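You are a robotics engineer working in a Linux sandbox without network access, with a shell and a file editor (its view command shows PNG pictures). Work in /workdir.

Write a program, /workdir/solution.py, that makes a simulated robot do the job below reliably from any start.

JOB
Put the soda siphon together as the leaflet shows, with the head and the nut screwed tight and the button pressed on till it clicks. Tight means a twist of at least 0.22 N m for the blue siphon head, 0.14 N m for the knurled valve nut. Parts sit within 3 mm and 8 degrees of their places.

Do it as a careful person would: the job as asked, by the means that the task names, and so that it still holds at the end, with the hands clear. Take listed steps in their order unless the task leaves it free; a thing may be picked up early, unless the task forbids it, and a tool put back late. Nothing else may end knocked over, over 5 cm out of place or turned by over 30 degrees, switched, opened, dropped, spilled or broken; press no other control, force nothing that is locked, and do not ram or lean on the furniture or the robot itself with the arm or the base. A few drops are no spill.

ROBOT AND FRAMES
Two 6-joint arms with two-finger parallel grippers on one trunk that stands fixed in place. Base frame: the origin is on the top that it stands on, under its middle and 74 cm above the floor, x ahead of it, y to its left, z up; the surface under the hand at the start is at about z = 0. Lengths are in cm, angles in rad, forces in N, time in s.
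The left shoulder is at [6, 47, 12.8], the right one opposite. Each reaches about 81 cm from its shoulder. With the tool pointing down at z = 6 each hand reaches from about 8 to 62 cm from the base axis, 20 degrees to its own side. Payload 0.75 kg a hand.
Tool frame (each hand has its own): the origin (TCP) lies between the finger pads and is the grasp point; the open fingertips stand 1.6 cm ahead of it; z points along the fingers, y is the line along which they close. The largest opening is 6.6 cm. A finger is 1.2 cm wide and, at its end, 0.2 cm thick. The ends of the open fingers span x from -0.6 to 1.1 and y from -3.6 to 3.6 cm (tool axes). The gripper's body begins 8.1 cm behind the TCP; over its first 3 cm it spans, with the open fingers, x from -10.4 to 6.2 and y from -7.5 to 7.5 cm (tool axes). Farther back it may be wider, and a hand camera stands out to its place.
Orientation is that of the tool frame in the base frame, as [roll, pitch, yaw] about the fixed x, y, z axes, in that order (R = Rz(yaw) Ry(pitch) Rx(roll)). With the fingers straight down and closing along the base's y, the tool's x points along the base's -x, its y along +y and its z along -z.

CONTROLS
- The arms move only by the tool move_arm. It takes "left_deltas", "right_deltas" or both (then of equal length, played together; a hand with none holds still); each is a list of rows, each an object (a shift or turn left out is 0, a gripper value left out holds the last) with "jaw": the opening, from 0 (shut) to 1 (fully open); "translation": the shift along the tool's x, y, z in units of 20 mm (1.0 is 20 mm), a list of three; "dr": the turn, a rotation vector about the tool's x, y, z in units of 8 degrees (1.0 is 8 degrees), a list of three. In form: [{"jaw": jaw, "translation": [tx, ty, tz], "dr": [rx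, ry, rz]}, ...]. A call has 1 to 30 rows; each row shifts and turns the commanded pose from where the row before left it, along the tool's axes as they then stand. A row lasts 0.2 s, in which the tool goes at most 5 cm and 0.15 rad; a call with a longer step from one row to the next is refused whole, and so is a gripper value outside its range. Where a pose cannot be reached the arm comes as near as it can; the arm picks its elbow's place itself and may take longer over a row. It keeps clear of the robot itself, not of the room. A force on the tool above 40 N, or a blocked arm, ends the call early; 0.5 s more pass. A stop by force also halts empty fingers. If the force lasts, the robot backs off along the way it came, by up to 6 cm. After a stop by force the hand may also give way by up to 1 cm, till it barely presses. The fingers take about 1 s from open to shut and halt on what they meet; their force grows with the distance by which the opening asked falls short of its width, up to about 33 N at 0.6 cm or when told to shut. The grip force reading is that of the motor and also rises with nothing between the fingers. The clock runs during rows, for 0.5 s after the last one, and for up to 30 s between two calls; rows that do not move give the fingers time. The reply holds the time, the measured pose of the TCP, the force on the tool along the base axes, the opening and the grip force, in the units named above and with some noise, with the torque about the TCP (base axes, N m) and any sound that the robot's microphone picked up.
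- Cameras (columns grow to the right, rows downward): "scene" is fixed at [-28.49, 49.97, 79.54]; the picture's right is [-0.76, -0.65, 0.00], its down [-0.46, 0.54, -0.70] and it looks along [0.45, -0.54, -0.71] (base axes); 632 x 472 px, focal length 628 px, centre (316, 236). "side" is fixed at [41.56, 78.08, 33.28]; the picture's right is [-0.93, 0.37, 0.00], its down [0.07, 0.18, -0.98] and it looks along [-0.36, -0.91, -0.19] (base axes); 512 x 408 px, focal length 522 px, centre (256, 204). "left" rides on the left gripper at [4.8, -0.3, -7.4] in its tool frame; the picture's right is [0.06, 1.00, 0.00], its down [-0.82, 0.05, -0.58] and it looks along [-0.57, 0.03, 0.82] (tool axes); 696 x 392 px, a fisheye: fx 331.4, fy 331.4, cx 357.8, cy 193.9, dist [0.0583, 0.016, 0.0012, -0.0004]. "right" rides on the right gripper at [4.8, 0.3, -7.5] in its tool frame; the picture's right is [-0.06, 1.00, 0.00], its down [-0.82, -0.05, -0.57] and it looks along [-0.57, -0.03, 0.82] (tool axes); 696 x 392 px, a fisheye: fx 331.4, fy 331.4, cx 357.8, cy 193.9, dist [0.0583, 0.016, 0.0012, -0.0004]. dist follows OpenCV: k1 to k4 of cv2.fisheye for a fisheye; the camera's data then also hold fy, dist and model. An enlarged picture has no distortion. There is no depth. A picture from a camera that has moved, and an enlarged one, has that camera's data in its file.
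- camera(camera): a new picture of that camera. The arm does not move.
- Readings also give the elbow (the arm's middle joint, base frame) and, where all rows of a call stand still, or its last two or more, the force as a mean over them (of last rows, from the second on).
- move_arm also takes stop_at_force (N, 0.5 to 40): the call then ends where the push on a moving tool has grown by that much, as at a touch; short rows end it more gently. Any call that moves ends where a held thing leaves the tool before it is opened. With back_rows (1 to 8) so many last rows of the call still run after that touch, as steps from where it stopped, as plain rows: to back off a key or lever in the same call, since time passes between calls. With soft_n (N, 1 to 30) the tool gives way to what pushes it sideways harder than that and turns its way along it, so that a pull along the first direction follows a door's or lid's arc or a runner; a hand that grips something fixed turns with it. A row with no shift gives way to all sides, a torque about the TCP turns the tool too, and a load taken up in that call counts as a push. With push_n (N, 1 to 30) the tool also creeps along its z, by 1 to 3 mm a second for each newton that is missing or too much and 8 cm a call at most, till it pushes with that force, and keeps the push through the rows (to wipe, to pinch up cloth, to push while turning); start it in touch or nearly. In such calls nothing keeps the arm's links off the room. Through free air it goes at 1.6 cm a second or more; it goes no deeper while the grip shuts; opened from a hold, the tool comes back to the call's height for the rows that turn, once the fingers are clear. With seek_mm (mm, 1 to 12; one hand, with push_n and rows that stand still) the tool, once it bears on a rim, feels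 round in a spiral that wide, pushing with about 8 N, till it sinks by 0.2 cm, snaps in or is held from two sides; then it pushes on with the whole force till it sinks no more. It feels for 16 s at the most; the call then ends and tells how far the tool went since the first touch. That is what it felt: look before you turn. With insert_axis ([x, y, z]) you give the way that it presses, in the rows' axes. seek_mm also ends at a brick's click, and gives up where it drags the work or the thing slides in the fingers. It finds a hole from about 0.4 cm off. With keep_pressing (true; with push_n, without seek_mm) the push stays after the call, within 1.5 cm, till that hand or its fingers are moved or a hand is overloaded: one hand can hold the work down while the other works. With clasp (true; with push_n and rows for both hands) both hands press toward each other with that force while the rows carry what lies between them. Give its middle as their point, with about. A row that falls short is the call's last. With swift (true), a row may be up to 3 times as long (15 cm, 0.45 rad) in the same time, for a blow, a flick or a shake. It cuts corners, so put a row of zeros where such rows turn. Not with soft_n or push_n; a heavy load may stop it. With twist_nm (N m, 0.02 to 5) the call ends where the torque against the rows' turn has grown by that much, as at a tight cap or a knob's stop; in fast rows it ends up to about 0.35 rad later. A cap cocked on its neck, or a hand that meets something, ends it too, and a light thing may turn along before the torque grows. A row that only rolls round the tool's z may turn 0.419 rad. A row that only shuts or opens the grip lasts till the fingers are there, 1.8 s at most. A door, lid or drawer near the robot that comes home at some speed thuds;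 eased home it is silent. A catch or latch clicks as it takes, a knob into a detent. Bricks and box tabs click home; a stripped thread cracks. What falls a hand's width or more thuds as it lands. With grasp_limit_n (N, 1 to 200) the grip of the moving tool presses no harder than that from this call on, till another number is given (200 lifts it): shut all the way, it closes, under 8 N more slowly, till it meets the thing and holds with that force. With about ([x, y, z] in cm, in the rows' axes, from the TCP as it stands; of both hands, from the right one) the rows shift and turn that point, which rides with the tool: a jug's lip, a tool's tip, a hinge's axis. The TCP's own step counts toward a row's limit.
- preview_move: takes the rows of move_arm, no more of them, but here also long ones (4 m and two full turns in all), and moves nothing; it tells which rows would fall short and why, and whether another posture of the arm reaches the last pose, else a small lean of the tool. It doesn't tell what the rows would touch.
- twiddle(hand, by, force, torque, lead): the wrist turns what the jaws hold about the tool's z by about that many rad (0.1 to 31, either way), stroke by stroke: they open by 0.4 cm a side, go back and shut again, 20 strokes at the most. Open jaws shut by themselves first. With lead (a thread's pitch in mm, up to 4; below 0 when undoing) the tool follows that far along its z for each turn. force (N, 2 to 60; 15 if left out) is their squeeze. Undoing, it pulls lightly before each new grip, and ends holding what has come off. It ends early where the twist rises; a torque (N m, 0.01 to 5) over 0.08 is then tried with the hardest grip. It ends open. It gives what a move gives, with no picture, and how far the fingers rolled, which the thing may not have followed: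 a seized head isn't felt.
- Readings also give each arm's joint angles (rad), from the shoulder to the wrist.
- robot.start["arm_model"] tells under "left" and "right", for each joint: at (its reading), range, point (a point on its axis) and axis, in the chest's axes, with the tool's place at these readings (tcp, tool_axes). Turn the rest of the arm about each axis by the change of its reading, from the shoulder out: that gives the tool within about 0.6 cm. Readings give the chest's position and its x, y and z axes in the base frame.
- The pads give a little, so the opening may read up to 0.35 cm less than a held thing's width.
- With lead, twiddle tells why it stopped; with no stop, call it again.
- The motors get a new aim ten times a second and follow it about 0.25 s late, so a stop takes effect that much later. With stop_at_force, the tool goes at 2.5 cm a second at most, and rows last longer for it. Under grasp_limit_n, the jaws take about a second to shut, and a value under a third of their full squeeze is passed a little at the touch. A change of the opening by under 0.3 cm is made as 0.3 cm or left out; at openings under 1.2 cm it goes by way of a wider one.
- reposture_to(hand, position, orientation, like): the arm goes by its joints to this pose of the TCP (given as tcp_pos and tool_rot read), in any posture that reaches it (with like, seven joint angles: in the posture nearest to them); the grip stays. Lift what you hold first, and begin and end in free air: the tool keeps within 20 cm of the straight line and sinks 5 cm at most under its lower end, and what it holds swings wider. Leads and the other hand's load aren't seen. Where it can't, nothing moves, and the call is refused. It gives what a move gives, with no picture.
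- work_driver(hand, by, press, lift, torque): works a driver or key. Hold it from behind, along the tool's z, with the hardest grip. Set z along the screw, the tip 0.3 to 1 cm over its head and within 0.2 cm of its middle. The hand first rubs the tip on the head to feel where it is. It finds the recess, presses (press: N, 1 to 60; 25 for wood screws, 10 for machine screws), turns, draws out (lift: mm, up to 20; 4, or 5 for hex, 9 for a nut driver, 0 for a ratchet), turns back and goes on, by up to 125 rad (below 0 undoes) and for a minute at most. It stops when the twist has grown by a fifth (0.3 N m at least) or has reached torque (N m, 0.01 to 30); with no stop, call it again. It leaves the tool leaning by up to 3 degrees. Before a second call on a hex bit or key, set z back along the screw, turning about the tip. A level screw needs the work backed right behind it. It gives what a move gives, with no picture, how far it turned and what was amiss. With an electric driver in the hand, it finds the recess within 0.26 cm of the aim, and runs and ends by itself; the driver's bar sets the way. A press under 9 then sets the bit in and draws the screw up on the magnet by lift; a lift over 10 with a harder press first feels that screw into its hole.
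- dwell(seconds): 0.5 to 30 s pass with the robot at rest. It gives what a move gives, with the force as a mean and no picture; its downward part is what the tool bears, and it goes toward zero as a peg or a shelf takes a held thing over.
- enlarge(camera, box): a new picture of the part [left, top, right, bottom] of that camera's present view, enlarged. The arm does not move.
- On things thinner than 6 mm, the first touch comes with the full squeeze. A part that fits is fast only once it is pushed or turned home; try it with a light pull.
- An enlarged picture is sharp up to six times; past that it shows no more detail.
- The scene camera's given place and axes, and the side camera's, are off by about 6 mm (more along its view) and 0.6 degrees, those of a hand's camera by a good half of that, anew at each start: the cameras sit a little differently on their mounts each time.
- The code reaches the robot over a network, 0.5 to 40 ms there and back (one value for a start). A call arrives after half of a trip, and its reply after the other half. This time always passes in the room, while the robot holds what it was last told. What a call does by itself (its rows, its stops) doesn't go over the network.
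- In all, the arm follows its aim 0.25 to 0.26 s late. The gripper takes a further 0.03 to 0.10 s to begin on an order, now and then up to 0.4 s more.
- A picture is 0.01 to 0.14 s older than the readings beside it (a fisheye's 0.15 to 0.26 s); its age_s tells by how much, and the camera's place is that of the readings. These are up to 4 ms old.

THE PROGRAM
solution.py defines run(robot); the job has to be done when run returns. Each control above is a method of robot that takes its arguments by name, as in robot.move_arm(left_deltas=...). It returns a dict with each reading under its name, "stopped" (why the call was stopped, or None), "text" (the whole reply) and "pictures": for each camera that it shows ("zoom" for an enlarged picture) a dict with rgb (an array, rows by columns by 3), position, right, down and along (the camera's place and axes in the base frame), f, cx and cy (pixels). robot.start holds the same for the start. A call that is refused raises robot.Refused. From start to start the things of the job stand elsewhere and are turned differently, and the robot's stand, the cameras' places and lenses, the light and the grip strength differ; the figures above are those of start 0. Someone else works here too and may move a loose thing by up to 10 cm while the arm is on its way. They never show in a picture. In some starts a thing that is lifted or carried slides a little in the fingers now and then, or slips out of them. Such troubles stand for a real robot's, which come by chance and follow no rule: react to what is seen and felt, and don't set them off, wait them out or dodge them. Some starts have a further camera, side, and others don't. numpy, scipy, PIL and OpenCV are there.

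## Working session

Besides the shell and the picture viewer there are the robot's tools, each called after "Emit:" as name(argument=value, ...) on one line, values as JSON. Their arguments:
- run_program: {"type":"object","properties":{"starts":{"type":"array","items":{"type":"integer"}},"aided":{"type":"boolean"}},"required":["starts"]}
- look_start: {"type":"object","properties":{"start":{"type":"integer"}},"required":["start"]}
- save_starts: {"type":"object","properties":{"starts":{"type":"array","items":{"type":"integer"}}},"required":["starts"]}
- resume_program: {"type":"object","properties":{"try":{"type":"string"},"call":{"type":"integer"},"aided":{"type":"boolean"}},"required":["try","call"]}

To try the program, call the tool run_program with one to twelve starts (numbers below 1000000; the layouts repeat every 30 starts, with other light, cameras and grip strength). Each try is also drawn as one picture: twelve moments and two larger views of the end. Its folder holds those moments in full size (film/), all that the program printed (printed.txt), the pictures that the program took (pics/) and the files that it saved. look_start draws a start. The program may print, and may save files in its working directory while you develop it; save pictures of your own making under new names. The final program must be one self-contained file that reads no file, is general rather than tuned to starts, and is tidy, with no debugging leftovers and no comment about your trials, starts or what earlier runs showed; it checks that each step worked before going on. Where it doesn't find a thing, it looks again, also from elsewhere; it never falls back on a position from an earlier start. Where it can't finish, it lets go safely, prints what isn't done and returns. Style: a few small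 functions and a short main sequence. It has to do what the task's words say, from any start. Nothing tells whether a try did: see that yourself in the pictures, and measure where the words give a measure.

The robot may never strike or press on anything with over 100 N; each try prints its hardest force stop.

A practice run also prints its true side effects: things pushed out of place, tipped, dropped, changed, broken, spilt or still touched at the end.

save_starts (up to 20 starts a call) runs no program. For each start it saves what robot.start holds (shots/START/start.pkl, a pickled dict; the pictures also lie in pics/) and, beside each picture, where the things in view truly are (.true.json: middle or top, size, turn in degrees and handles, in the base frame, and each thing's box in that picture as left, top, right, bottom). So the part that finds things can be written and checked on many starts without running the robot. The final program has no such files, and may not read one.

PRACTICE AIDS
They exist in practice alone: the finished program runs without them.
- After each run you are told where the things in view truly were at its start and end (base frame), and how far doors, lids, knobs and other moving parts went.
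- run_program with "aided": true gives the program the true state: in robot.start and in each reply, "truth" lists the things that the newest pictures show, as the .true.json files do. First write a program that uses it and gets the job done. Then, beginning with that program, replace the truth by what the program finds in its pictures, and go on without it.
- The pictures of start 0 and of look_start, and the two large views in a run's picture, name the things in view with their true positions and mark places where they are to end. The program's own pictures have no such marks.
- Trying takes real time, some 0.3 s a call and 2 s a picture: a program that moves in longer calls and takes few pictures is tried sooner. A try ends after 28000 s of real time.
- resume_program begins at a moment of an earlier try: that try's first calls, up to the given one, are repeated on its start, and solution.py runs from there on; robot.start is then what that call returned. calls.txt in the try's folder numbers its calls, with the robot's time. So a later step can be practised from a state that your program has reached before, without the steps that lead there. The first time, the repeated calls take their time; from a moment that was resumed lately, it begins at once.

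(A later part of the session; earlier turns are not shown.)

```bash
cd /workdir && cat src/01_kinematics.py src/02_arm.py src/03_view.py
```

```text
"""Assembles a soda siphon: dip tube, seal, head, valve pin, nut and button, in the leaflet's order.

Lengths are in cm, angles in rad, forces in N. Poses are (position, rotation matrix) in the base frame.
"""
import copy
import itertools

import cv2
import numpy as np
from scipy import ndimage
from scipy.spatial.transform import Rotation

UP = np.array([0.0, 0.0, 1.0])


class Trouble(Exception):
    """A step did not work out."""


# ---------------------------------------------------------------- kinematics

SHOULDER = {"left": np.array([6.0, 47.0, 12.8]), "right": np.array([6.0, -47.0, 12.8])}
HANDED = {"left": -1, "right": 1}
JOINT_LOW = np.array([-2.96, -1.75, 0.3, -2.96, -1.75, -2.96])
JOINT_HIGH = np.array([2.96, 1.17, 2.9, 2.96, 2.16, 2.96])


def turn(vector):
    return cv2.Rodrigues(np.asarray(vector, float))[0]


def turn_vector(R):
    return Rotation.from_matrix(R).as_rotvec()


def about_y(angle):
    c, s = np.cos(angle), np.sin(angle)
    return np.array([[c, 0, s], [0, 1, 0], [-s, 0, c]])


def about_z(angle):
    c, s = np.cos(angle), np.sin(angle)
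    return np.array([[c, -s, 0], [s, c, 0], [0, 0, 1]])


def unit(v):
    return v / np.linalg.norm(v, axis=-1, keepdims=True)


def wrap(angle):
    return (angle + np.pi) % (2 * np.pi) - np.pi


def bearing(v):
    return np.arctan2(v[1], v[0])


def at_height(p, z):
    return np.array([p[0], p[1], z])


def apart(a, b):
    """The distance as seen from above."""
    return np.hypot(a[0] - b[0], a[1] - b[1])


def circle(axis, count):
    """Directions evenly spread round an axis."""
    across = unit(np.cross(axis, [0.3, 0.5, 0.1]))
    return np.array([turn(axis * angle) @ across for angle in np.arange(count) * 2 * np.pi / count])


def pointing(heading, lean=0.0):
    """Fingers down, the camera looking toward `heading`; `lean` tips the fingers that way too."""
    return about_z(heading) @ about_y(np.pi - lean)


def chain(side, q):
    """The tool's pose, and a point on and the direction of each joint's axis."""
    s, shoulder = HANDED[side], SHOULDER[side]
    waist = about_z(s * q[0])
    elbow = shoulder + waist @ about_y(q[1]) @ [6.0, 0.0, 30.0]
    forearm = waist @ about_y(q[1] + q[2])
    wrist = elbow + 30.0 * forearm[:, 2]
    rolled = forearm @ about_z(s * q[3])
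    R = rolled @ about_y(q[4]) @ about_z(s * q[5])
    points = np.array([shoulder, shoulder, elbow, wrist, wrist, wrist])
    axes = np.array([s * UP, waist[:, 1], waist[:, 1], s * forearm[:, 2], rolled[:, 1], s * R[:, 2]])
    return wrist + 20.0 * R[:, 2], R, points, axes


def forward(side, q):
    return chain(side, q)[:2]


def jacobian(side, q, point=None):
    """The shift of a point on the tool (the TCP if left out) and the tool's turn, for each joint."""
    p, _, points, axes = chain(side, q)
    return np.hstack([np.cross(axes, (p if point is None else point) - points), axes]).T


def inverse(side, p, R, near=None):
    """The joint angles for a pose, with the wrist as in `near`; None where the arm is too short."""
    s, upper, crook = HANDED[side], np.hypot(6.0, 30.0), np.arctan2(6.0, 30.0)
    w = p - 20.0 * R[:, 2] - SHOULDER[side]
    cosine = (w @ w - upper ** 2 - 900.0) / (60.0 * upper)
    if abs(cosine) > 1:
        return None
    bend = np.arccos(cosine)
    lift = np.arctan2(np.hypot(w[0], w[1]), w[2]) - np.arctan2(30 * np.sin(bend), upper + 30 * cosine) - crook
    M = (about_z(bearing(w)) @ about_y(lift + bend + crook)).T @ R
    q = np.array([s * bearing(w), lift, bend + crook, s * np.arctan2(M[1, 2], M[0, 2]),
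                  np.arccos(np.clip(M[2, 2], -1, 1)), s * np.arctan2(M[2, 1], -M[2, 0])])
    if abs(wrap(q[3] - (0.0 if near is None else near[3]))) > np.pi / 2:
        q[3:] = wrap(q[3] + np.pi), -q[4], wrap(q[5] + np.pi)
    return q


def within_limits(q, margin=0.0):
    return q is not None and bool(np.all(q > JOINT_LOW + margin) and np.all(q < JOINT_HIGH - margin))


def posture(side, p, R, heavy=False):
    """The joint angles for a pose, if the wrist and the elbow are well bent; the elbow more so under a heavy load."""
    q = inverse(side, p, R)
    return q if within_limits(q, 0.04) and q[4] > 0.3 and q[2] > (1.1 if heavy else 0.85) else None


def stance(side, p, R):
    """A pose with the fingers closing level, as bearing and distance from the shoulder, height, swivel and lean."""
    out, heading = p - SHOULDER[side], bearing(R[:, 1]) - np.pi / 2
    lean = np.arctan2(R[:2, 2] @ [np.cos(heading), np.sin(heading)], -R[2, 2])
    return np.array([bearing(out), np.hypot(out[0], out[1]), p[2], wrap(heading - bearing(out)), lean])


def stance_pose(side, numbers):
    direction, distance, z, swivel, lean = numbers
    return at_height(SHOULDER[side], z) + distance * about_z(direction)[:, 0], pointing(direction + swivel, lean)


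def gravity_torque(side, q):
    _, R, points, axes = chain(side, q)
    weights = [(7.85, (points[1] + points[2]) / 2, 1), (7.85, (points[2] + points[3]) / 2, 2),
               (8.8, points[3] + R @ [-1.0, 0.0, 8.0], 5)]
    torque = np.zeros(6)
    for weight, centre, last in weights:
        arms = np.cross(centre - points[:last + 1], -UP)
        torque[:last + 1] += weight * np.sum(arms * axes[:last + 1], axis=1) / 100
    return torque


def eased(steps):
    """Fractions of a move, row by row, that start and end slowly; `steps` rows would do at full speed."""
    n = int(np.ceil(steps)) + (3 if steps > 1 else 1)
    speed = np.minimum(np.minimum(np.arange(1, n + 1) / 2, np.arange(n, 0, -1) / 3), 1.0)
    return np.cumsum(speed) / speed.sum()


# ---------------------------------------------------------------- the arms

OPEN = 6.6
STIFFNESS = np.array([43.0, 265.0, 227.0, 10.0, 37.0, 10.4])  # of the joints, N m / rad
FIRMNESS = 22.0  # of a hand that presses down, N / cm


class Arm:
    """One arm. Joint angles and poses are the true ones: the readings plus the calibrated offsets."""

    def __init__(self, robot, side):
        self.robot, self.side = robot, side
        self.offsets = np.zeros(6)
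        self.mount = np.zeros(6)  # the camera's shift and turn on its mount, tool axes
        self.way = np.zeros(6)  # which way each joint last went
        self.held = None  # the part in the hand, in the tool's frame
        self.source = None  # where that part was taken from, and how the tool was turned there
        self.load = 0.0  # the downward force on the hand
        self.squeeze = 200  # the most that the fingers may press with
        self.wall = 57.0  # how far out to its side there is room
        self.heard = ""
        self.note(robot.start)
        self.goal = self.q
        self.aim = self.q  # what the motors are told

    def note(self, reply):
        self.reply = reply
        R = Rotation.from_euler("xyz", reply[self.side + "_tool_rot"]).as_matrix()
        near = np.delete(reply[self.side + "_joint angles"], 2)
        self.read = inverse(self.side, np.array(reply[self.side + "_tcp_pos"]), R, near)
        if self.read is None or np.abs(self.read - near).max() > 0.02:
            self.read = near
        self.opening = reply[self.side + "_opening"]
        self.strain = np.linalg.norm(reply[self.side + "_force"])
        self.torque = -R[:, 2] @ reply[self.side + "_moment"]
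        self.heard += reply.get("heard") or ""

    def order(self, control, **arguments):
        try:
            self.note(control(**arguments))
        except self.robot.Refused as refusal:
            raise Trouble(f"the {self.side} arm refused a move: {refusal}") from None

    @property
    def q(self):
        return self.read + self.offsets

    @property
    def pose(self):
        return forward(self.side, self.q)

    @property
    def push(self):
        """The force with which the hand presses down, going by how far it stays above its goal."""
        return FIRMNESS * (self.pose[0][2] - forward(self.side, self.goal)[0][2])

    @property
    def carried(self):
        """The part in the hand, in the base frame."""
        return self.held.moved(*self.pose[::-1])

    def recalibrate(self, offsets, mount):
        self.aim, self.goal = self.aim + offsets - self.offsets, self.goal + offsets - self.offsets
        self.offsets, self.mount = offsets, mount

    def lag(self, q, push=0.0):
        """How far the aim has to lie beyond a joint's goal: against sag or for a push, and against friction each way."""
        g = gravity_torque(self.side, q)
        carried = jacobian(self.side, q)[2] * (self.load - push) / 100 / STIFFNESS
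        sag = np.array([0, -2.8 * g[1] - 2, -7, 0, -6 * g[4], 0]) / 1000 + carried
        return sag, np.array([3.5, 9.5 + abs(g[1]), 8.5, 3, 5, 3.5]) / 1000

    def reposture(self, aim):
        """Tells the motors an absolute aim, which makes it known again after a stop."""
        p, R = forward(self.side, aim - self.offsets)
        self.order(self.robot.reposture_to, hand=self.side, position=p.tolist(),
                   orientation=Rotation.from_matrix(R).as_euler("xyz").tolist(),
                   like=np.insert(aim - self.offsets, 2, 0.0).tolist())
        self.aim = aim

    def rows(self, aims):
        """The rows of move_arm that lead through these aims."""
        rows, (p0, R0) = [], forward(self.side, self.aim - self.offsets)
        for aim in aims:
            p1, R1 = forward(self.side, aim - self.offsets)
            rows.append({"translation": (R0.T @ (p1 - p0) / 2).tolist(),
                         "dr": (np.degrees(turn_vector(R0.T @ R1)) / 8).tolist()})
            p0, R0 = p1, R1
        return rows

    def send(self, aims, width=None):
        """Moves through the aims, a row each, or more where a row would be too long."""
        steps, aims = zip([self.aim, *aims], aims), []
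        for a, b in steps:
            (p0, R0), (p1, R1) = forward(self.side, a - self.offsets), forward(self.side, b - self.offsets)
            count = int(max(np.linalg.norm(p1 - p0) / 4.5, np.linalg.norm(turn_vector(R0.T @ R1)) / 0.144)) + 1
            aims.extend(np.linspace(a, b, count + 1)[1:])
        for first in range(0, len(aims), 30):
            part = aims[first:first + 30]
            rows = self.rows(part)
            if width is not None:
                rows[0]["jaw"] = float(np.clip(width / OPEN, 0, 1))
            self.order(self.robot.move_arm, grasp_limit_n=self.squeeze, **{self.side + "_deltas": rows})
            self.aim = part[-1]
            if self.reply["stopped"]:
                self.aim = self.goal = self.q
                raise Trouble(f"the {self.side} arm was stopped: {self.reply['stopped']}")

    def follow(self, path, width=None):
        """Goes along a path of joint angles, leading each joint by its lag."""
        aims, turned_at = [], self.q
        for q in path:
            ahead = q - turned_at
            self.way = np.where(np.abs(ahead) > 0.0015, np.sign(ahead), self.way)
            turned_at = np.where(ahead * self.way > 0, q, turned_at)
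            sag, friction = self.lag(q)
            aims.append(q + sag + self.way * friction)
        self.goal = path[-1]
        self.send(aims, width)

    def swing_path(self, start, end, pace=1.0):
        reach = np.linalg.norm(forward(self.side, end)[0] - forward(self.side, start)[0])
        change = np.abs(end - start)
        steps = max(reach / 2.5, (change[0] + abs(sum((end - start)[[1, 2, 4]])) + change[3] + change[5]) / 0.115,
                    change[:3].max() / 0.055) / pace
        return [start + (end - start) * f for f in eased(steps)]

    def line_path(self, start, p, R, speed=8.0):
        """A straight way for the tool, at `speed` cm/s; None if the joints don't allow it."""
        p0, R0 = forward(self.side, start)
        swivel = turn_vector(R0.T @ R)
        path = [start]
        for f in eased(max(np.linalg.norm(p - p0) / (0.2 * speed), np.linalg.norm(swivel) / 0.1)):
            q = inverse(self.side, p0 + (p - p0) * f, R0 @ turn(swivel * f), path[-1])
            if not within_limits(q, -0.03) or np.abs(q - path[-1]).max() > 0.5:
                return None
            path.append(q)
        return path[1:]

    def line(self, p, R=None, speed=8.0, width=None):
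        path = self.line_path(self.goal, p, forward(self.side, self.goal)[1] if R is None else R, speed)
        if path is None:
            raise Trouble(f"the {self.side} arm can't reach {np.round(p, 1)}")
        self.follow(path, width)

    def settle(self, tolerance=0.04, tries=6):
        """Nudges the joints that friction has left off their goal, till the tool is within the tolerance."""
        for _ in range(tries):
            miss = self.goal - self.q
            twist = jacobian(self.side, self.q) @ miss
            if np.linalg.norm(twist[:3]) < tolerance and np.linalg.norm(twist[3:]) < max(0.012, tolerance / 10):
                break
            sag, friction = self.lag(self.goal)
            now, off = self.aim - self.q, np.abs(miss) > 0.0009
            edge = sag + 0.8 * np.sign(miss) * friction
            lead = np.where(miss > 0, np.maximum(now, edge), np.minimum(now, edge))
            aim = np.where(off, self.goal + np.clip(lead, sag - 3 * friction, sag + 3 * friction), self.aim)
            self.way = np.where(off, np.sign(miss), self.way)
            self.send([(self.aim + aim) / 2, aim])
        return np.linalg.norm(forward(self.side, self.goal)[0] - self.pose[0])

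    def press(self, force, floor=0.0):
        """Goes straight down till the hand stands and bears this force; False if the TCP gets to the floor first."""
        p, sunk = forward(self.side, self.goal)[0], 0.0
        for _ in range(30):
            z = self.pose[0][2]
            if z < floor:
                break
            if sunk < 0.1 and self.push > force - 1.5 or self.strain > 35:
                return True
            p = p - np.clip((force - self.push) / FIRMNESS, 0.1, 0.4) * UP
            self.line(p, speed=4)
            sunk = z - self.pose[0][2]
            log(f"[{P.n}] press {force} z {self.pose[0][2]:.2f} e {self.pose[0] - p} push {self.push:.0f} F {self.reply[self.side + '_force']}")
        return False

    def bear_down(self, force, path):
        """Pushes down with a force all along a path. Only the elbow is led against its friction, so that the hand
        does not pull sideways."""
        self.goal, self.way = path[-1], np.eye(6)[2]
        lags = [self.lag(q, force) for q in path]
        self.send([q + sag + self.way * friction for q, (sag, friction) in zip(path, lags)])

    def shove(self, force):
        """Pushes on what the hand bears on with this force, till it sinks no more."""
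        for _ in range(5):
            z = self.pose[0][2]
            self.bear_down(force, [self.q] * 2)
            log(f"[{P.n}] shove {force} p {self.pose[0]} F {self.reply[self.side + '_force']}")
            if self.pose[0][2] > z - 0.08:
                break

    def ease_off(self):
        """Takes the push and the twist off the hand, where it is."""
        self.load, self.goal = 0.0, self.q
        self.send([self.goal + self.lag(self.goal)[0]])

    def jaws(self, width):
        """Opens or shuts the fingers to a width, waits for them, and returns the opening."""
        self.send([self.aim] * 4, width)
        return self.opening

    def look(self):
        self.wide = View(self.robot.camera(camera=self.side)["pictures"][self.side], self)
        return self.wide

    def zoom(self, point, span):
        """An enlarged picture that shows a ball `span` wide round a point."""
        lens = self.wide
        lens.read = self.read
        lens.place(self.offsets, self.mount)
        (u, v), (height, width) = lens.project(point), lens.rgb.shape[:2]
        half = np.clip(lens.focal[0] * span / 2 / np.linalg.norm(point - lens.c), height / 12, height / 2)
        u, v = np.clip(u, half, width - half), np.clip(v, half, height - half)
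        box = [int(np.ceil(u - half)), int(np.ceil(v - half)), int(u + half), int(v + half)]
        return View(self.robot.enlarge(camera=self.side, box=box)["pictures"]["zoom"], self)


# ---------------------------------------------------------------- pictures

class View:
    """A picture and the true pose of its camera."""

    def __init__(self, picture, arm=None):
        self.picture, self.arm, self.rgb = picture, arm, np.asarray(picture["rgb"])
        self.fisheye = picture.get("model") == "fisheye"
        self.focal = np.array([picture["f"], picture.get("fy", picture["f"])])
        self.middle = np.array([picture["cx"], picture["cy"]])
        u, _, vt = np.linalg.svd(np.array([picture["right"], picture["down"], picture["along"]]).T)
        self.c, self.R = np.array(picture["position"], float), u @ vt
        if arm is not None:
            self.read = arm.read
            p, R = forward(arm.side, arm.read)
            self.on_tool = R.T @ (self.c - p), R.T @ self.R
            self.place(arm.offsets, arm.mount)

    def place(self, offsets, mount):
        self.q = self.read + offsets
        self.tool = p, R = forward(self.arm.side, self.q)
        self.c, self.R = p + R @ (self.on_tool[0] + mount[:3]), R @ turn(mount[3:]) @ self.on_tool[1]

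    def unsquash(self, point, way, share):
        """Makes up for a thing at this point being squashed one way to a share of its width."""
        squash = np.eye(3) - (1 - share) * np.outer(way, way)
        self.c, self.R = point + np.linalg.solve(squash, self.c - point), squash @ self.R

    def stretch(self, angle):
        k, a2 = self.picture["dist"], angle * angle
        return 1 + a2 * (k[0] + a2 * (k[1] + a2 * (k[2] + a2 * k[3])))

    def project(self, points):
        X = (np.asarray(points) - self.c) @ self.R
        if self.fisheye:
            radius = np.hypot(X[..., 0], X[..., 1]) + 1e-9
            angle = np.minimum(np.arctan2(radius, X[..., 2]), 1.6)
            scale = angle * self.stretch(angle) / radius
        else:
            scale = 1 / np.maximum(X[..., 2], 1e-3)
        return self.middle + self.focal * X[..., :2] * scale[..., None]

    def rays(self, pixels):
        xy = (np.asarray(pixels, float) - self.middle) / self.focal
        radius = np.linalg.norm(xy, axis=-1, keepdims=True) + 1e-9
        angle = np.arctan(radius)
        if self.fisheye:
            for _ in range(8):
                angle = radius / self.stretch(angle)
        return np.concatenate([xy / radius * np.sin(angle), np.cos(angle)], axis=-1) @ self.R.T

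    def ground(self, pixels, z=0.0):
        """Where the rays through these pixels meet the level z."""
        rays = self.rays(pixels)
        return self.c + rays * (z - self.c[2]) / rays[..., 2:]

    def sample(self, image, points):
        """The image's values at a grid of points in space; 0 outside the picture."""
        uv = self.project(points).astype(np.float32)
        return cv2.remap(image, uv[..., 0], uv[..., 1], cv2.INTER_LINEAR)


class Plan:
    """A grid on the table, or on another level."""

    def __init__(self, cell, low=(-14.0, -48.0), high=(52.0, 48.0), z=0.0):
        self.cell, self.low, self.z = cell, np.array(low), z
        self.x, self.y = np.meshgrid(np.arange(low[0], high[0], cell), np.arange(low[1], high[1], cell))
        self.grid = np.stack([self.x, self.y, np.full_like(self.x, z)], axis=-1)

    def points(self, cells):
        xy = self.low + np.asarray(cells, float) * self.cell
        return np.concatenate([xy, np.full_like(xy[..., :1], self.z)], axis=-1)
```

```bash
cd /workdir && cat src/05_shapes.py src/06_finding.py src/07_routes.py
```

```text
# ---------------------------------------------------------------- the parts' shapes, and fitting them to pictures

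class Shape:
    """A round part. `outline` runs round its section as (radius, height), up the outside and down the
    inside; a third item marks a corner that shows as a line."""

    CELL = 0.02

    def __init__(self, outline):
        self.corners = np.array([c[:2] for c in outline], float)
        self.crease = np.array([len(c) > 2 for c in outline])
        self.sides = np.roll(self.corners, -1, axis=0) - self.corners
        self.normals = unit(self.sides[:, ::-1] * [1, -1])
        self.radius, self.height = self.corners.max(axis=0)
        section = np.zeros((int(self.height / self.CELL) + 5, int(self.radius / self.CELL) + 5), np.uint8)
        corners = self.corners / self.CELL + [0, 2] - [10, 0] * (self.corners[:, :1] == 0)
        cv2.fillPoly(section, [np.round(corners).astype(np.int32)], 1)
        self.section = cv2.erode(section, np.ones((5, 5))) > 0
        slices = np.array_split(section[2:-2], int(np.ceil(self.height / 1.5)))
        half = self.height / len(slices) / 2
        self.balls = [((2 * k + 1) * half, np.hypot(half, np.nonzero(rows)[1].max() * self.CELL))
                      for k, rows in enumerate(slices)]

    def holds(self, radius, height):
        rows, columns = self.section.shape
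        return self.section[np.clip(height / self.CELL + 2.5, 0, rows - 1).astype(int),
                            np.clip(radius / self.CELL + 0.5, 0, columns - 1).astype(int)]

    def edges(self, eye, spacing):
        """Points on the rims and outlines seen from `eye`, and the edges' directions there."""
        points, ways, azimuth, reach = [], [], bearing(eye), np.hypot(eye[0], eye[1]) + 1e-9
        for k, (r, z) in enumerate(self.corners):
            a = np.linspace(-np.pi, np.pi, int(2 * np.pi * np.sqrt(r) / spacing), endpoint=False)
            faces = [nr * (reach * np.cos(a) - r) + nz * (eye[2] - z) > 0 for nr, nz in self.normals[[k - 1, k]]]
            a = a[(faces[0] != faces[1]) | (faces[0] & self.crease[k])] + azimuth
            points.append(np.c_[r * np.cos(a), r * np.sin(a), np.full(len(a), z)])
            ways.append(np.c_[-np.sin(a), np.cos(a), np.zeros(len(a))])
            (nr, nz), (dr, dz) = self.normals[k], self.sides[k]
            cosine = (r - nz * (eye[2] - z) / nr) / reach if nr > 0.05 else 2
            if abs(cosine) < 1:
                n = int(min(np.hypot(dr, dz), 1.5 * np.sqrt(np.hypot(dr, dz))) / spacing)
                f = (np.arange(n)[:, None] + 0.5) / max(n, 1)
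                for a in azimuth + np.arccos(cosine) * np.array([-1, 1]):
                    way = np.array([dr * np.cos(a), dr * np.sin(a), dz])
                    points.append([r * np.cos(a), r * np.sin(a), z] + f * way)
                    ways.append(np.tile(unit(way), (n, 1)))
        return np.vstack(points), np.vstack(ways)


LINE = True
SHAPES = {
    "bottle": Shape([(0, 0), (4.8, 0, LINE), (4.8, 1.7, LINE), (4.65, 1.8), (4.65, 11.6), (4.4, 13.0), (3.6, 14.2),
                     (1.76, 15.3, LINE), (1.76, 17.5, LINE), (1.24, 17.5, LINE), (1.1, 17.3), (1.1, 15.0), (0, 15.0)]),
    "tube": Shape([(0, 0), (0.5, 0, LINE), (0.5, 14.85), (1.05, 15.6), (1.05, 16.05), (1.46, 16.05, LINE),
                   (1.46, 16.5, LINE), (0.61, 16.5), (0.61, 17.4), (0.46, 17.6), (0.33, 17.6, LINE), (0, 17.6)]),
    "seal": Shape([(0.66, 0, LINE), (1.42, 0), (1.5, 0.08), (1.5, 0.82), (1.42, 0.9), (0.66, 0.9, LINE)]),
    "head": Shape([(1.95, 0, LINE), (2.4, 0, LINE), (2.4, 2.6), (2.05, 3.5), (1.75, 5.0), (1.5, 5.45, LINE),
                   (1.05, 5.45, LINE), (1.05, 6.6, LINE), (0.72, 6.6, LINE), (0.68, 4.2), (0, 4.2),
                   (0, 2.8), (1.85, 2.8)]),
    "pin": Shape([(0, 0), (0.45, 0), (0.56, 0.12), (0.56, 1.95, LINE), (0.3, 1.95), (0.3, 4.5), (0.2, 4.7, LINE),
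                  (0, 4.7)]),
    "nut": Shape([(1.07, 0, LINE), (1.47, 0, LINE), (1.56, 0.09), (1.56, 1.5, LINE), (1.38, 1.7, LINE), (0.36, 1.7, LINE),
                  (0.38, 1.4, LINE), (1.04, 1.4)]),
    "button": Shape([(0.4, 0, LINE), (1.3, 0, LINE), (1.3, 1.3), (1.1, 1.62, LINE), (0, 1.65), (0, 1.0), (0.3, 1.0)]),
}


SPOUT = np.array([(2.6, 4.4), (3.8, 4.4), (4.6, 3.7), (5.3, 2.5)])  # its middle line: radius, height on the head


class Part:
    """A part's place: the middle of its underside, and the way its axis points. `layers` names the part itself
    and what has been fitted onto it, with their heights; `spout` is the way the head's spout points."""

    def __init__(self, name, p, axis=UP, layers=None, spout=None):
        self.name, self.p, self.axis = name, np.array(p, float), unit(np.array(axis, float))
        self.layers, self.spout, self.quality = dict(layers or {name: 0.0}), spout, 0.0
        self.shape = SHAPES[name]

    def at(self, height):
        return self.p + height * self.axis

    @property
    def height(self):
        return max(level + SHAPES[name].height for name, level in self.layers.items())

    @property
    def middle(self):
        return self.at(self.height / 2)

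    @property
    def top(self):
        return self.at(self.height)

    @property
    def tilt(self):
        return np.arccos(np.clip(self.axis[2], -1, 1))

    @property
    def lying(self):
        return 0.5 < self.tilt < 2.6

    @property
    def lowest(self):
        return self.p[2] + (self.shape.corners @ [-np.sin(self.tilt), self.axis[2]]).min()

    def moved(self, R, shift):
        return Part(self.name, R @ self.p + shift, R @ self.axis, self.layers,
                    None if self.spout is None else R @ self.spout)

    def polar(self, points):
        offset = points - self.p
        height = offset @ self.axis
        return np.sqrt(np.maximum(np.sum(offset ** 2, axis=-1) - height ** 2, 0)), height

    def holds(self, points):
        radius, height = self.polar(points)
        return np.any([SHAPES[name].holds(radius, height - level) for name, level in self.layers.items()], axis=0)

    def spout_line(self, way):
        return self.at(self.layers["head"] + SPOUT[:, 1:]) + SPOUT[:, :1] * way

    def balls(self):
        """Balls (x, y, z, radius) that enclose the part."""
        balls = [[*self.at(level + z), r] for name, level in self.layers.items() for z, r in SHAPES[name].balls]
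        if "head" in self.layers:
            ways = circle(self.axis, 10) if self.spout is None else [self.spout]
            balls += [[*point, 1.0] for way in ways for point in self.spout_line(way)[1:]]
        return np.array(balls)

    def edges(self, view, blockers):
        """The part's edges that the view can show: points and their directions."""
        R = np.array([*circle(self.axis, 4)[:2], self.axis]).T
        layers = [(SHAPES[name].edges((view.c - self.at(level)) @ R, 0.07), level) for name, level in self.layers.items()]
        points = np.vstack([self.at(level) + points @ R.T for (points, _), level in layers])
        ways = np.vstack([ways @ R.T for (_, ways), _ in layers])
        uv = view.project(points)
        shown = np.all((uv > 6) & (uv < np.array(view.rgb.shape[1::-1]) - 7), axis=1)
        points, ways = points[shown], ways[shown]
        sight = points[:, None] + unit(view.c - points)[:, None] * np.geomspace(0.06, 14, 80)[:, None]
        hidden = np.any([thing.holds(sight).any(axis=1) for thing in (self, *blockers)], axis=0)
        return points[~hidden], ways[~hidden]


class Fingers:
    """The room that an arm's fingers take up, a little on the large side."""

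    def __init__(self, arm):
        (self.p, self.R), self.opening = arm.pose, arm.opening

    def holds(self, points):
        x, y, z = np.moveaxis((points - self.p) @ self.R, -1, 0)
        back, out = 1.75 - z, np.abs(y) - self.opening / 2
        return (back > 0) & (out > -0.1) & (out < 0.4 + 0.45 * back) & (np.abs(x - 0.25) < 0.75 + 0.2 * back)


def gradients(view):
    if not hasattr(view, "slopes"):
        image = cv2.GaussianBlur(np.log(view.rgb.astype(np.float32) + 25), (0, 0), 1.3)
        view.slopes = [cv2.Sobel(image, cv2.CV_32F, *d, ksize=3, scale=1 / 8) for d in ((1, 0), (0, 1))]
        view.faint = max(3.0 * np.median(np.linalg.norm(view.slopes[0], axis=-1)), 0.004)
    return view.slopes


def edge_maps(view, blur):
    """For eight directions, how clearly an edge faces that way at each pixel (half size)."""
    gx, gy = gradients(view)
    if not hasattr(view, "maps"):
        view.maps = []
        for a in np.arange(8) * np.pi / 8:
            along = np.linalg.norm(gx * np.float32(np.cos(a)) + gy * np.float32(np.sin(a)), axis=-1)
            across = np.linalg.norm(gy * np.float32(np.cos(a)) - gx * np.float32(np.sin(a)), axis=-1)
            power = np.maximum(along - 1.5 * across - 0.5 * view.faint, 0)
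            view.maps.append(cv2.resize(power / (power + 2 * view.faint), None, fx=0.5, fy=0.5,
                                        interpolation=cv2.INTER_AREA))
    return np.array([cv2.GaussianBlur(m, (0, 0), blur) - cv2.GaussianBlur(m, (0, 0), 3 * blur + 2) * 0.7
                     for m in view.maps])


def edge_motion(view, part, pivot, freedom, blockers):
    """The edges' pixels and normals, and how the pixels move with each freedom."""
    points, ways = part.edges(view, blockers)
    distinct = np.sort(np.unique(view.project(points) // 5, axis=0, return_index=True)[1])
    points, ways = points[distinct], ways[distinct]
    uv = view.project(points)
    normals = unit(view.project(points + 0.01 * ways) - uv)[:, ::-1] * [1, -1]
    moves = freedom[:, None, :3] + np.cross(freedom[:, None, 3:], points - pivot)
    return uv, normals, (view.project(points + 0.001 * moves) - uv) / 0.001


def nearest_edges(view, uv, normals, reach):
    """How far along each normal the clearest edge lies, and whether there is one."""
    steps = np.arange(-reach - 1, reach + 2)
    line = (uv[:, None] + normals[:, None] * steps[:, None]).astype(np.float32)
    gx, gy = (cv2.remap(g, line[..., 0], line[..., 1], cv2.INTER_LINEAR) for g in gradients(view))
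    nx, ny = normals.T[:, :, None, None]
    power, across = np.linalg.norm(gx * nx + gy * ny, axis=-1), np.linalg.norm(gx * ny - gy * nx, axis=-1)
    before, here, after = power[:, :-2], power[:, 1:-1], power[:, 2:]
    peaks = (here >= before) & (here > after) & (here > view.faint) & (here > 1.5 * across[:, 1:-1])
    best = np.argmax(peaks * np.sqrt(here) * np.exp(-0.5 * (steps[1:-1] / (0.7 * reach)) ** 2), axis=1)
    pick = np.arange(len(uv)), best
    bend = np.minimum(before[pick] - 2 * here[pick] + after[pick], -1e-6)
    return steps[best + 1] + np.clip((before[pick] - after[pick]) / (2 * bend), -0.5, 0.5), peaks[pick]


def loose(shift, tilt=0.0, R=np.eye(3)):
    """Freedoms for `fit`: how far a part may lie off along, and be turned about, each axis of R."""
    spread = np.r_[np.broadcast_to(shift, 3), np.broadcast_to(tilt, 3)]
    return (np.kron(np.eye(2), R.T) * spread[:, None])[spread > 0]


def fit(view, guess, freedom, blockers=(), pivot=None):
    """Moves a part within its freedoms till its edges lie on the picture's; `quality` is the share that do."""
    pivot = guess.middle if pivot is None else pivot

    def placed(x):
        motion = x @ freedom
        R = turn(motion[3:])
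        return guess.moved(R, pivot - R @ pivot + motion[:3]), pivot + motion[:3]

    def polish(x):
        for reach in (8, 5, 4, 4):
            uv, normals, motion = edge_motion(view, *placed(x), freedom, blockers)
            if len(uv) < 20:
                return 0.0, 0.0, x
            miss, found = nearest_edges(view, uv, normals, reach)
            J, step = np.einsum("knc,nc->nk", motion, normals), np.zeros(len(x))
            for _ in range(4):
                weight = 0.15 * found / (1 + ((miss - J @ step) / (0.3 * reach)) ** 2) ** 2
                step = np.linalg.solve(J.T @ (J * weight[:, None]) + np.eye(len(x)), J.T @ (weight * miss) - x)
            x = x + step
        hits = found * np.exp(-0.5 * ((miss - J @ step) / 2.2) ** 2)
        return hits.mean() - 0.006 * x @ x, hits.mean(), x

    uv, normals, motion = edge_motion(view, guess, pivot, freedom, blockers)
    if len(uv) < 20:
        return placed(np.zeros(len(freedom)))[0]
    every = slice(None, None, len(uv) // 200 + 1)
    uv, motion, facing = uv[every], motion[:, every], np.round(bearing(normals[every].T) / np.pi * 8).astype(int) % 8
    pixels = np.einsum("knc,lnc->kl", motion, motion) / len(uv)
    random = np.random.default_rng(0)
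    trials = np.vstack([np.zeros(len(freedom)), 1.3 * random.standard_normal((4000, len(freedom)))])
    for blur in (3.0, 1.5, 0.8):
        maps = edge_maps(view, blur)
        at = np.round((uv + np.tensordot(trials, motion, 1) - 0.5) / 2).astype(int)
        score = maps[facing, np.clip(at[..., 1], 0, maps.shape[1] - 1), np.clip(at[..., 0], 0, maps.shape[2] - 1)]
        score = score.mean(axis=1) / maps.std() - 0.03 * np.sum(trials ** 2, axis=1)
        best = []
        for x in trials[np.argsort(-score)[:400]]:
            if all((x - b) @ pixels @ (x - b) > 30 for b in best) and len(best) < 4 * blur + 1:
                best.append(x)
        scatter = np.linalg.cholesky(np.linalg.inv(pixels / (2 * blur) ** 2 + 2 * np.eye(len(freedom))))
        trials = np.vstack([best] + [b + random.standard_normal((3000 // len(best), len(b))) @ scatter.T for b in best])
    _, quality, x = max((polish(x) for x in best[:3]), key=lambda result: result[0])
    part = placed(x)[0]
    part.quality = quality
    return part


# ---------------------------------------------------------------- finding the parts by their colours

def ring(radius, z, n=6):
    return [(radius * np.cos(a), radius * np.sin(a), z) for a in np.arange(n) * 2 * np.pi / n]


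# For each part, the colours seen at points round its foot: (toward the camera, sideways, up).
LOOKS = {
    "head": [("blue", ring(1.5, 2.3) + [(0, 0, 2.3)]), ("blue", [(0, 0, 2.3)]), ("wood", ring(7, 2.3))],
    "bottle": [("blue", [(4.8, 0, 0.8), (3.7, 3.1, 0.8), (3.7, -3.1, 0.8), (2, 4.3, 0.8), (2, -4.3, 0.8)]),
               ("pale", [(0, 0, 16.5), (0, 0, 14)]), ("pale", [(0, 2.7, 13.3)]), ("pale", [(0, -2.7, 13.3)]),
               ("no blue", [(6.3, 0, 0), (4.5, 4.5, 0), (4.5, -4.5, 0)])],
    "tube": [("bright", ring(0.9, 16.9)), ("pale", ring(0.9, 16.9)), ("no bright", ring(2.8, 16.5, 8)),
             ("pale", [(0, 0, z) for z in range(5, 16, 2)]), ("no pale", ring(2, 4))],
    "button": [("deep red", ring(0.7, 1.3)), ("red", [(0, 0, 1.3)]), ("wood", ring(2.6, 0.8))],
    "seal": [("red", ring(1.05, 0.8)), ("no deep red", ring(0.5, 0.8)), ("wood", ring(2.6, 0.4))],
    "pin": [("brass", [(0, 0, z) for z in (5, 5.6, 6.5, 7.3, 8.1)])],
    "nut": [("pale", ring(0.95, 1.6, 3)), ("pale", ring(-0.95, 1.6, 3)), ("wood", ring(2.8, 0.8, 8))],
}
FALLEN_LOOKS = dict(LOOKS, tube=[("pale", ring(0.6, 1.4) + [(0, 0, 1.4)]), ("no pale", ring(3.2, 1.0, 10))],
                    pin=[("brass", ring(0.3, 0.6) + [(0, 0, 0.6)])])
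CLOSE_LOOKS = dict(FALLEN_LOOKS, bottle=[("pale", ring(3.4, 12.8, 8)), ("pale", ring(1.5, 17.5)),
                                         ("no pale", ring(7.0, 11.0, 10))])
GLARE = 248  # from this value on, a picture's red is cut off and tells nothing


def learn_colours(arm, views):
    """Notes which pixels the open fingers cover, and how the table's wood looks to this camera."""
    red = np.sort([view.rgb[..., 0] for view in views], axis=0)[-2]
    arm.unhidden = cv2.erode(np.float32(red > 0.55 * np.median(red[:100])), np.ones((7, 7)))
    table = Plan(1.0, (0, -30), (28, 30)).grid
    wood = np.vstack([view.sample(view.rgb, table)[view.sample(arm.unhidden, table) > 0.5] for view in views])
    arm.wood, arm.wood_blue = np.median(chroma(wood[wood[:, 0] < GLARE]), axis=0), np.median(wood[:, 2])


def colour(view, name):
    """How surely each pixel has a colour, from 0 to 1."""
    if not hasattr(view, "colours"):
        rgb = cv2.GaussianBlur(view.rgb, (0, 0), 0.8)
        (a, b), glare = np.moveaxis(chroma(rgb) - view.arm.wood, -1, 0), rgb[..., 0] >= GLARE
        a = a - glare * np.median(np.r_[a[glare & (np.abs(b) < 0.08)], np.zeros(2000)])
        grey = np.where(glare, (-b - 0.14) / 0.08, (-a - 0.1) / 0.1)
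        red, deep, blue, brass, grey, bright = np.clip([(a - 0.15) / 0.15, (a - 0.45) / 0.2, (-b - 0.4) / 0.2, (b - 0.15) / 0.2,
                                                        grey, (rgb[..., 2] / view.arm.wood_blue - 1.3) / 0.4], 0, 1).astype(np.float32)
        view.colours = {"red": red, "deep red": deep, "blue": blue, "brass": brass, "pale": grey * (1 - blue),
                        "bright": bright * (1 - blue), "wood": 1 - np.max([red, blue, brass, grey], axis=0)}
    return 1 - view.colours[name[3:]] if name.startswith("no ") else view.colours[name]


def likeness(views, looks, plan):
    """For each place on the plan, how well the views agree that a thing of these looks stands there."""
    seen, agree = np.zeros((2, len(looks), *plan.x.shape))
    for view in views:
        foot = plan.grid
        toward = unit((view.c - foot) * [1, 1, 0] + 1e-6)
        sideways = np.cross(UP, toward)
        weight = np.clip(40 / np.linalg.norm(view.c - foot, axis=-1), 0, 1) ** 3
        for k, (name, probes) in enumerate(looks):
            image = np.dstack([view.arm.unhidden, view.arm.unhidden * colour(view, name)])
            total = sum(view.sample(image, foot + x * toward + y * sideways + z * UP) for x, y, z in probes)
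            seen[k] += weight * total[..., 0] / len(probes)
            agree[k] += weight * total[..., 1] / len(probes)
    return np.prod(agree / (seen + 0.3), axis=0)


def likely_places(views, looks, plan, count=3):
    """The best places for a thing of these looks, each with its likeness."""
    score, places = cv2.GaussianBlur(likeness(views, looks, plan), (0, 0), 0.6), []
    for _ in range(count):
        row, column = np.unravel_index(np.argmax(score), score.shape)
        places.append((plan.points([column, row]), score[row, column]))
        score[np.hypot(plan.x - plan.x[row, column], plan.y - plan.y[row, column]) < 3.5] = 0
    return places
# ---------------------------------------------------------------- keeping clear of things

def balls_along(start, end, radius, spacing=2.5):
    points = np.linspace(start, end, int(np.linalg.norm(np.subtract(end, start)) / spacing) + 2)
    return np.c_[points, np.full(len(points), radius)]


MAST = np.vstack([[0, 0, 2.5, 5.7], [0, 0, 6.5, 4.5], balls_along((0, 0, 8), (-14, 0, 50), 2.5)])
PLINTH = np.vstack([[*(z * UP + 9.3 * way), 2.1] for way in circle(UP, 24) for z in (2.0, 6.5)]
                   + [[0, 0, 11, 7], balls_along((-9, 0, 2), (-15, 0, 2), 8)])
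PLINTHS = np.vstack([PLINTH + [*shoulder[:2], 0, 0] for shoulder in SHOULDER.values()])
FINGER_BOXES = np.array([[(-0.6, -0.8, 0.0), (1.1, 0.8, 1.6)], [(-1.2, -1.6, -2.0), (1.7, 1.6, 0.0)],
                         [(-1.8, -2.4, -4.0), (2.1, 2.4, -2.0)], [(-2.3, -3.2, -6.0), (2.5, 3.2, -4.0)],
                         [(-2.7, -4.0, -8.1), (2.7, 4.0, -6.0)]])  # tool frame, with the fingers shut
BODY_BOXES = np.array([[(-4, -7.5, -11.5), (4, 7.5, -8.1)], [(-4, -4, -23), (4, 4, -8.1)],
                       [(0, -1.7, -9.5), (6.4, 1.7, -6.2)], [(-10.4, -3, -14), (0, 3, -8.1)],
                       [(-13, -3, -15), (0, 3, -10.5)]])
HAND_BOXES = np.vstack([FINGER_BOXES + np.array([[0, -OPEN / 2, 0], [0, OPEN / 2, 0]]), BODY_BOXES])
HAND_MIDDLES, HAND_HALVES = HAND_BOXES.mean(axis=1), np.diff(HAND_BOXES, axis=1)[:, 0] / 2


def arm_balls(arm):
    p, R, joints, _ = chain(arm.side, arm.q)
    return np.vstack([balls_along(joints[1], joints[2], 5, 4), balls_along(joints[2], joints[3], 5, 4),
                      balls_along(joints[3], p, 5, 4), [*(p + R @ [-2, 0, -11]), 11]])


def block_balls(tube, pin):
    """Balls that fill the block in which the dip tube and the pin stand."""
    R = about_z(bearing(tube - pin))
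    return np.array([[*(at_height((tube + pin) / 2, z) + R @ [x, y, 0]), 1.3]
                     for x in np.linspace(-4.8, 4.8, 7) for y in (-1.8, 0, 1.8) for z in (1.0, 3.0)])


def wood_seen(views, plan):
    """For each place on the plan, how many views show it, and how many of them show wood there."""
    return sum(view.sample(np.dstack([view.arm.unhidden, view.arm.unhidden * colour(view, "wood")]), plan.grid)
               for view in views).transpose(2, 0, 1)


def table_end(views, side):
    """How far out to one side the wood goes; a wall may stand there."""
    plan = Plan(1.0, (19, -70), (33, 70.5))
    seen, wood = wood_seen([view for view in views if view.arm.side == side], plan).sum(axis=2)
    out = plan.y[:, 0] * np.sign(SHOULDER[side][1])
    bare = out[(out > 56) & (wood < 0.5 * seen + 0.1)]
    return bare.min() - 1 if len(bare) else 57.0


def leaflet_balls(views):
    """Balls over what hides the wood at the table's far and near side, taken to slope up like the leaflet."""
    plan = Plan(1.0, (-22, -42), (58, 42))
    seen, wood = wood_seen(views, plan)
    covered = ndimage.binary_opening(wood < 0.2 * seen + 0.01, np.ones((14, 4)))
    depth = np.cumsum(covered & (plan.x > 24), axis=1) + np.cumsum((covered & (plan.x < -6))[:, ::-1], axis=1)[:, ::-1]
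    height = np.minimum(1.4 * ndimage.maximum_filter(depth, (3, 1)), 28)
    tops = np.stack([plan.x, plan.y, height - 1.5], axis=-1)[::2][height[::2] > 0]
    tops = tops[np.abs(tops[:, 0] - 15) < 40]
    return np.c_[tops, np.full(len(tops), 1.2)]


def segment_distance(points, start, end):
    along = np.clip((points - start) @ (end - start) / np.sum((end - start) ** 2), 0, 1)
    return np.linalg.norm(points - start - along[:, None] * (end - start), axis=1)


def clearance(arm, q, balls, held=None):
    """The least gap from the arm, and the part in its hand, to the balls, the table and the wall."""
    if q is None:
        return -np.inf
    p, R, joints, _ = chain(arm.side, q)
    balls = balls[np.linalg.norm(balls[:, :3] - (p + joints[3]) / 2, axis=1) < 32]
    local = (balls[:, :3] - p) @ R
    gaps = np.linalg.norm(np.maximum(np.abs(local[:, None] - HAND_MIDDLES) - HAND_HALVES, 0), axis=-1).min(axis=1)
    gaps = np.minimum(gaps, segment_distance(balls[:, :3], joints[2], joints[3]) - 4)
    if held is not None:
        radius, height = held.polar(local)
        widest = 6.0 if held.name == "head" else held.shape.radius
        beyond = np.maximum([radius - widest, np.abs(height - held.height / 2) - held.height / 2], 0)
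        gaps = np.minimum(gaps, np.hypot(*beyond) + 0.7)
    table = (p[2] + HAND_MIDDLES @ R[2] - HAND_HALVES @ np.abs(R[2]))[3:].min()
    wall = arm.wall - max(abs(joints[2, 1]) + 6, abs(joints[3, 1]) + 10, abs(p[1]) + 13)
    return min((gaps - balls[:, 3]).min(initial=9), table, wall)


def leg(side, start, end, speed):
    """Joint angles, row by row, from one stance to another; None if the joints don't allow it."""
    change = end - start
    length = np.linalg.norm([change[0] * max(start[1], end[1]), change[1], change[2]])
    path = []
    for f in eased(max(length / (0.2 * speed), np.hypot(change[0] + change[3], change[4]) / 0.12)):
        q = inverse(side, *stance_pose(side, start + change * f))
        if not within_limits(q) or q[4] < 0.2 or path and np.abs(q - path[-1]).max() > 0.4:
            return None
        path.append(q)
    return path


def raised(side, numbers, z):
    """The stance at least z high, drawn in as far as that needs."""
    numbers = np.array([*numbers[:2], max(z, numbers[2]), *numbers[3:]])
    while numbers[1] > 15 and posture(side, *stance_pose(side, numbers)) is None:
        numbers[1] -= 2
    return numbers


def detours(side, start, end):
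    """Lists of stances to pass on the way, the more direct ones first."""
    random = np.random.default_rng(0)
    yield []
    for z in np.arange(min(start[2], end[2]) + 3, 44, 3):
        up, over = raised(side, start, z), raised(side, end, z)
        yield from ([raised(side, (start + end) / 2, z)], [up], [over], [up, over])
        for _ in range(12):
            aside = raised(side, start + (end - start) * random.random(5) + random.normal(0, [0.2, 8, 0, 0, 0]), z)
            yield from ([aside], [up, aside, over])


def route(arm, p, R, balls, speed):
    """Joint angles, row by row, that take the tool to a pose and keep clear of the balls."""
    side = arm.side
    start, end = stance(side, *forward(side, arm.goal)), stance(side, p, R)
    ends = [clearance(arm, q, balls, arm.held) for q in (arm.goal, inverse(side, p, R))]
    for margin in (2.0, 1.0, 0.3):
        for stops in detours(side, start, end):
            stops = [start, *stops, end]
            legs = [leg(side, a, b, speed) for a, b in zip(stops, stops[1:]) if np.abs(a - b).max() > 1e-6]
            if None in legs:
                continue
            path = sum(legs, [])
            needs = np.minimum(margin, np.minimum(ends[0] - 0.2 + 0.15 * np.arange(len(path)),
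                                                  ends[1] - 0.2 + 0.15 * np.arange(len(path))[::-1]))
            if all(clearance(arm, q, balls, arm.held) > need for q, need in zip(path, needs)):
                return path
    raise Trouble(f"the {side} arm has no clear way to {np.round(p, 1)}")
```

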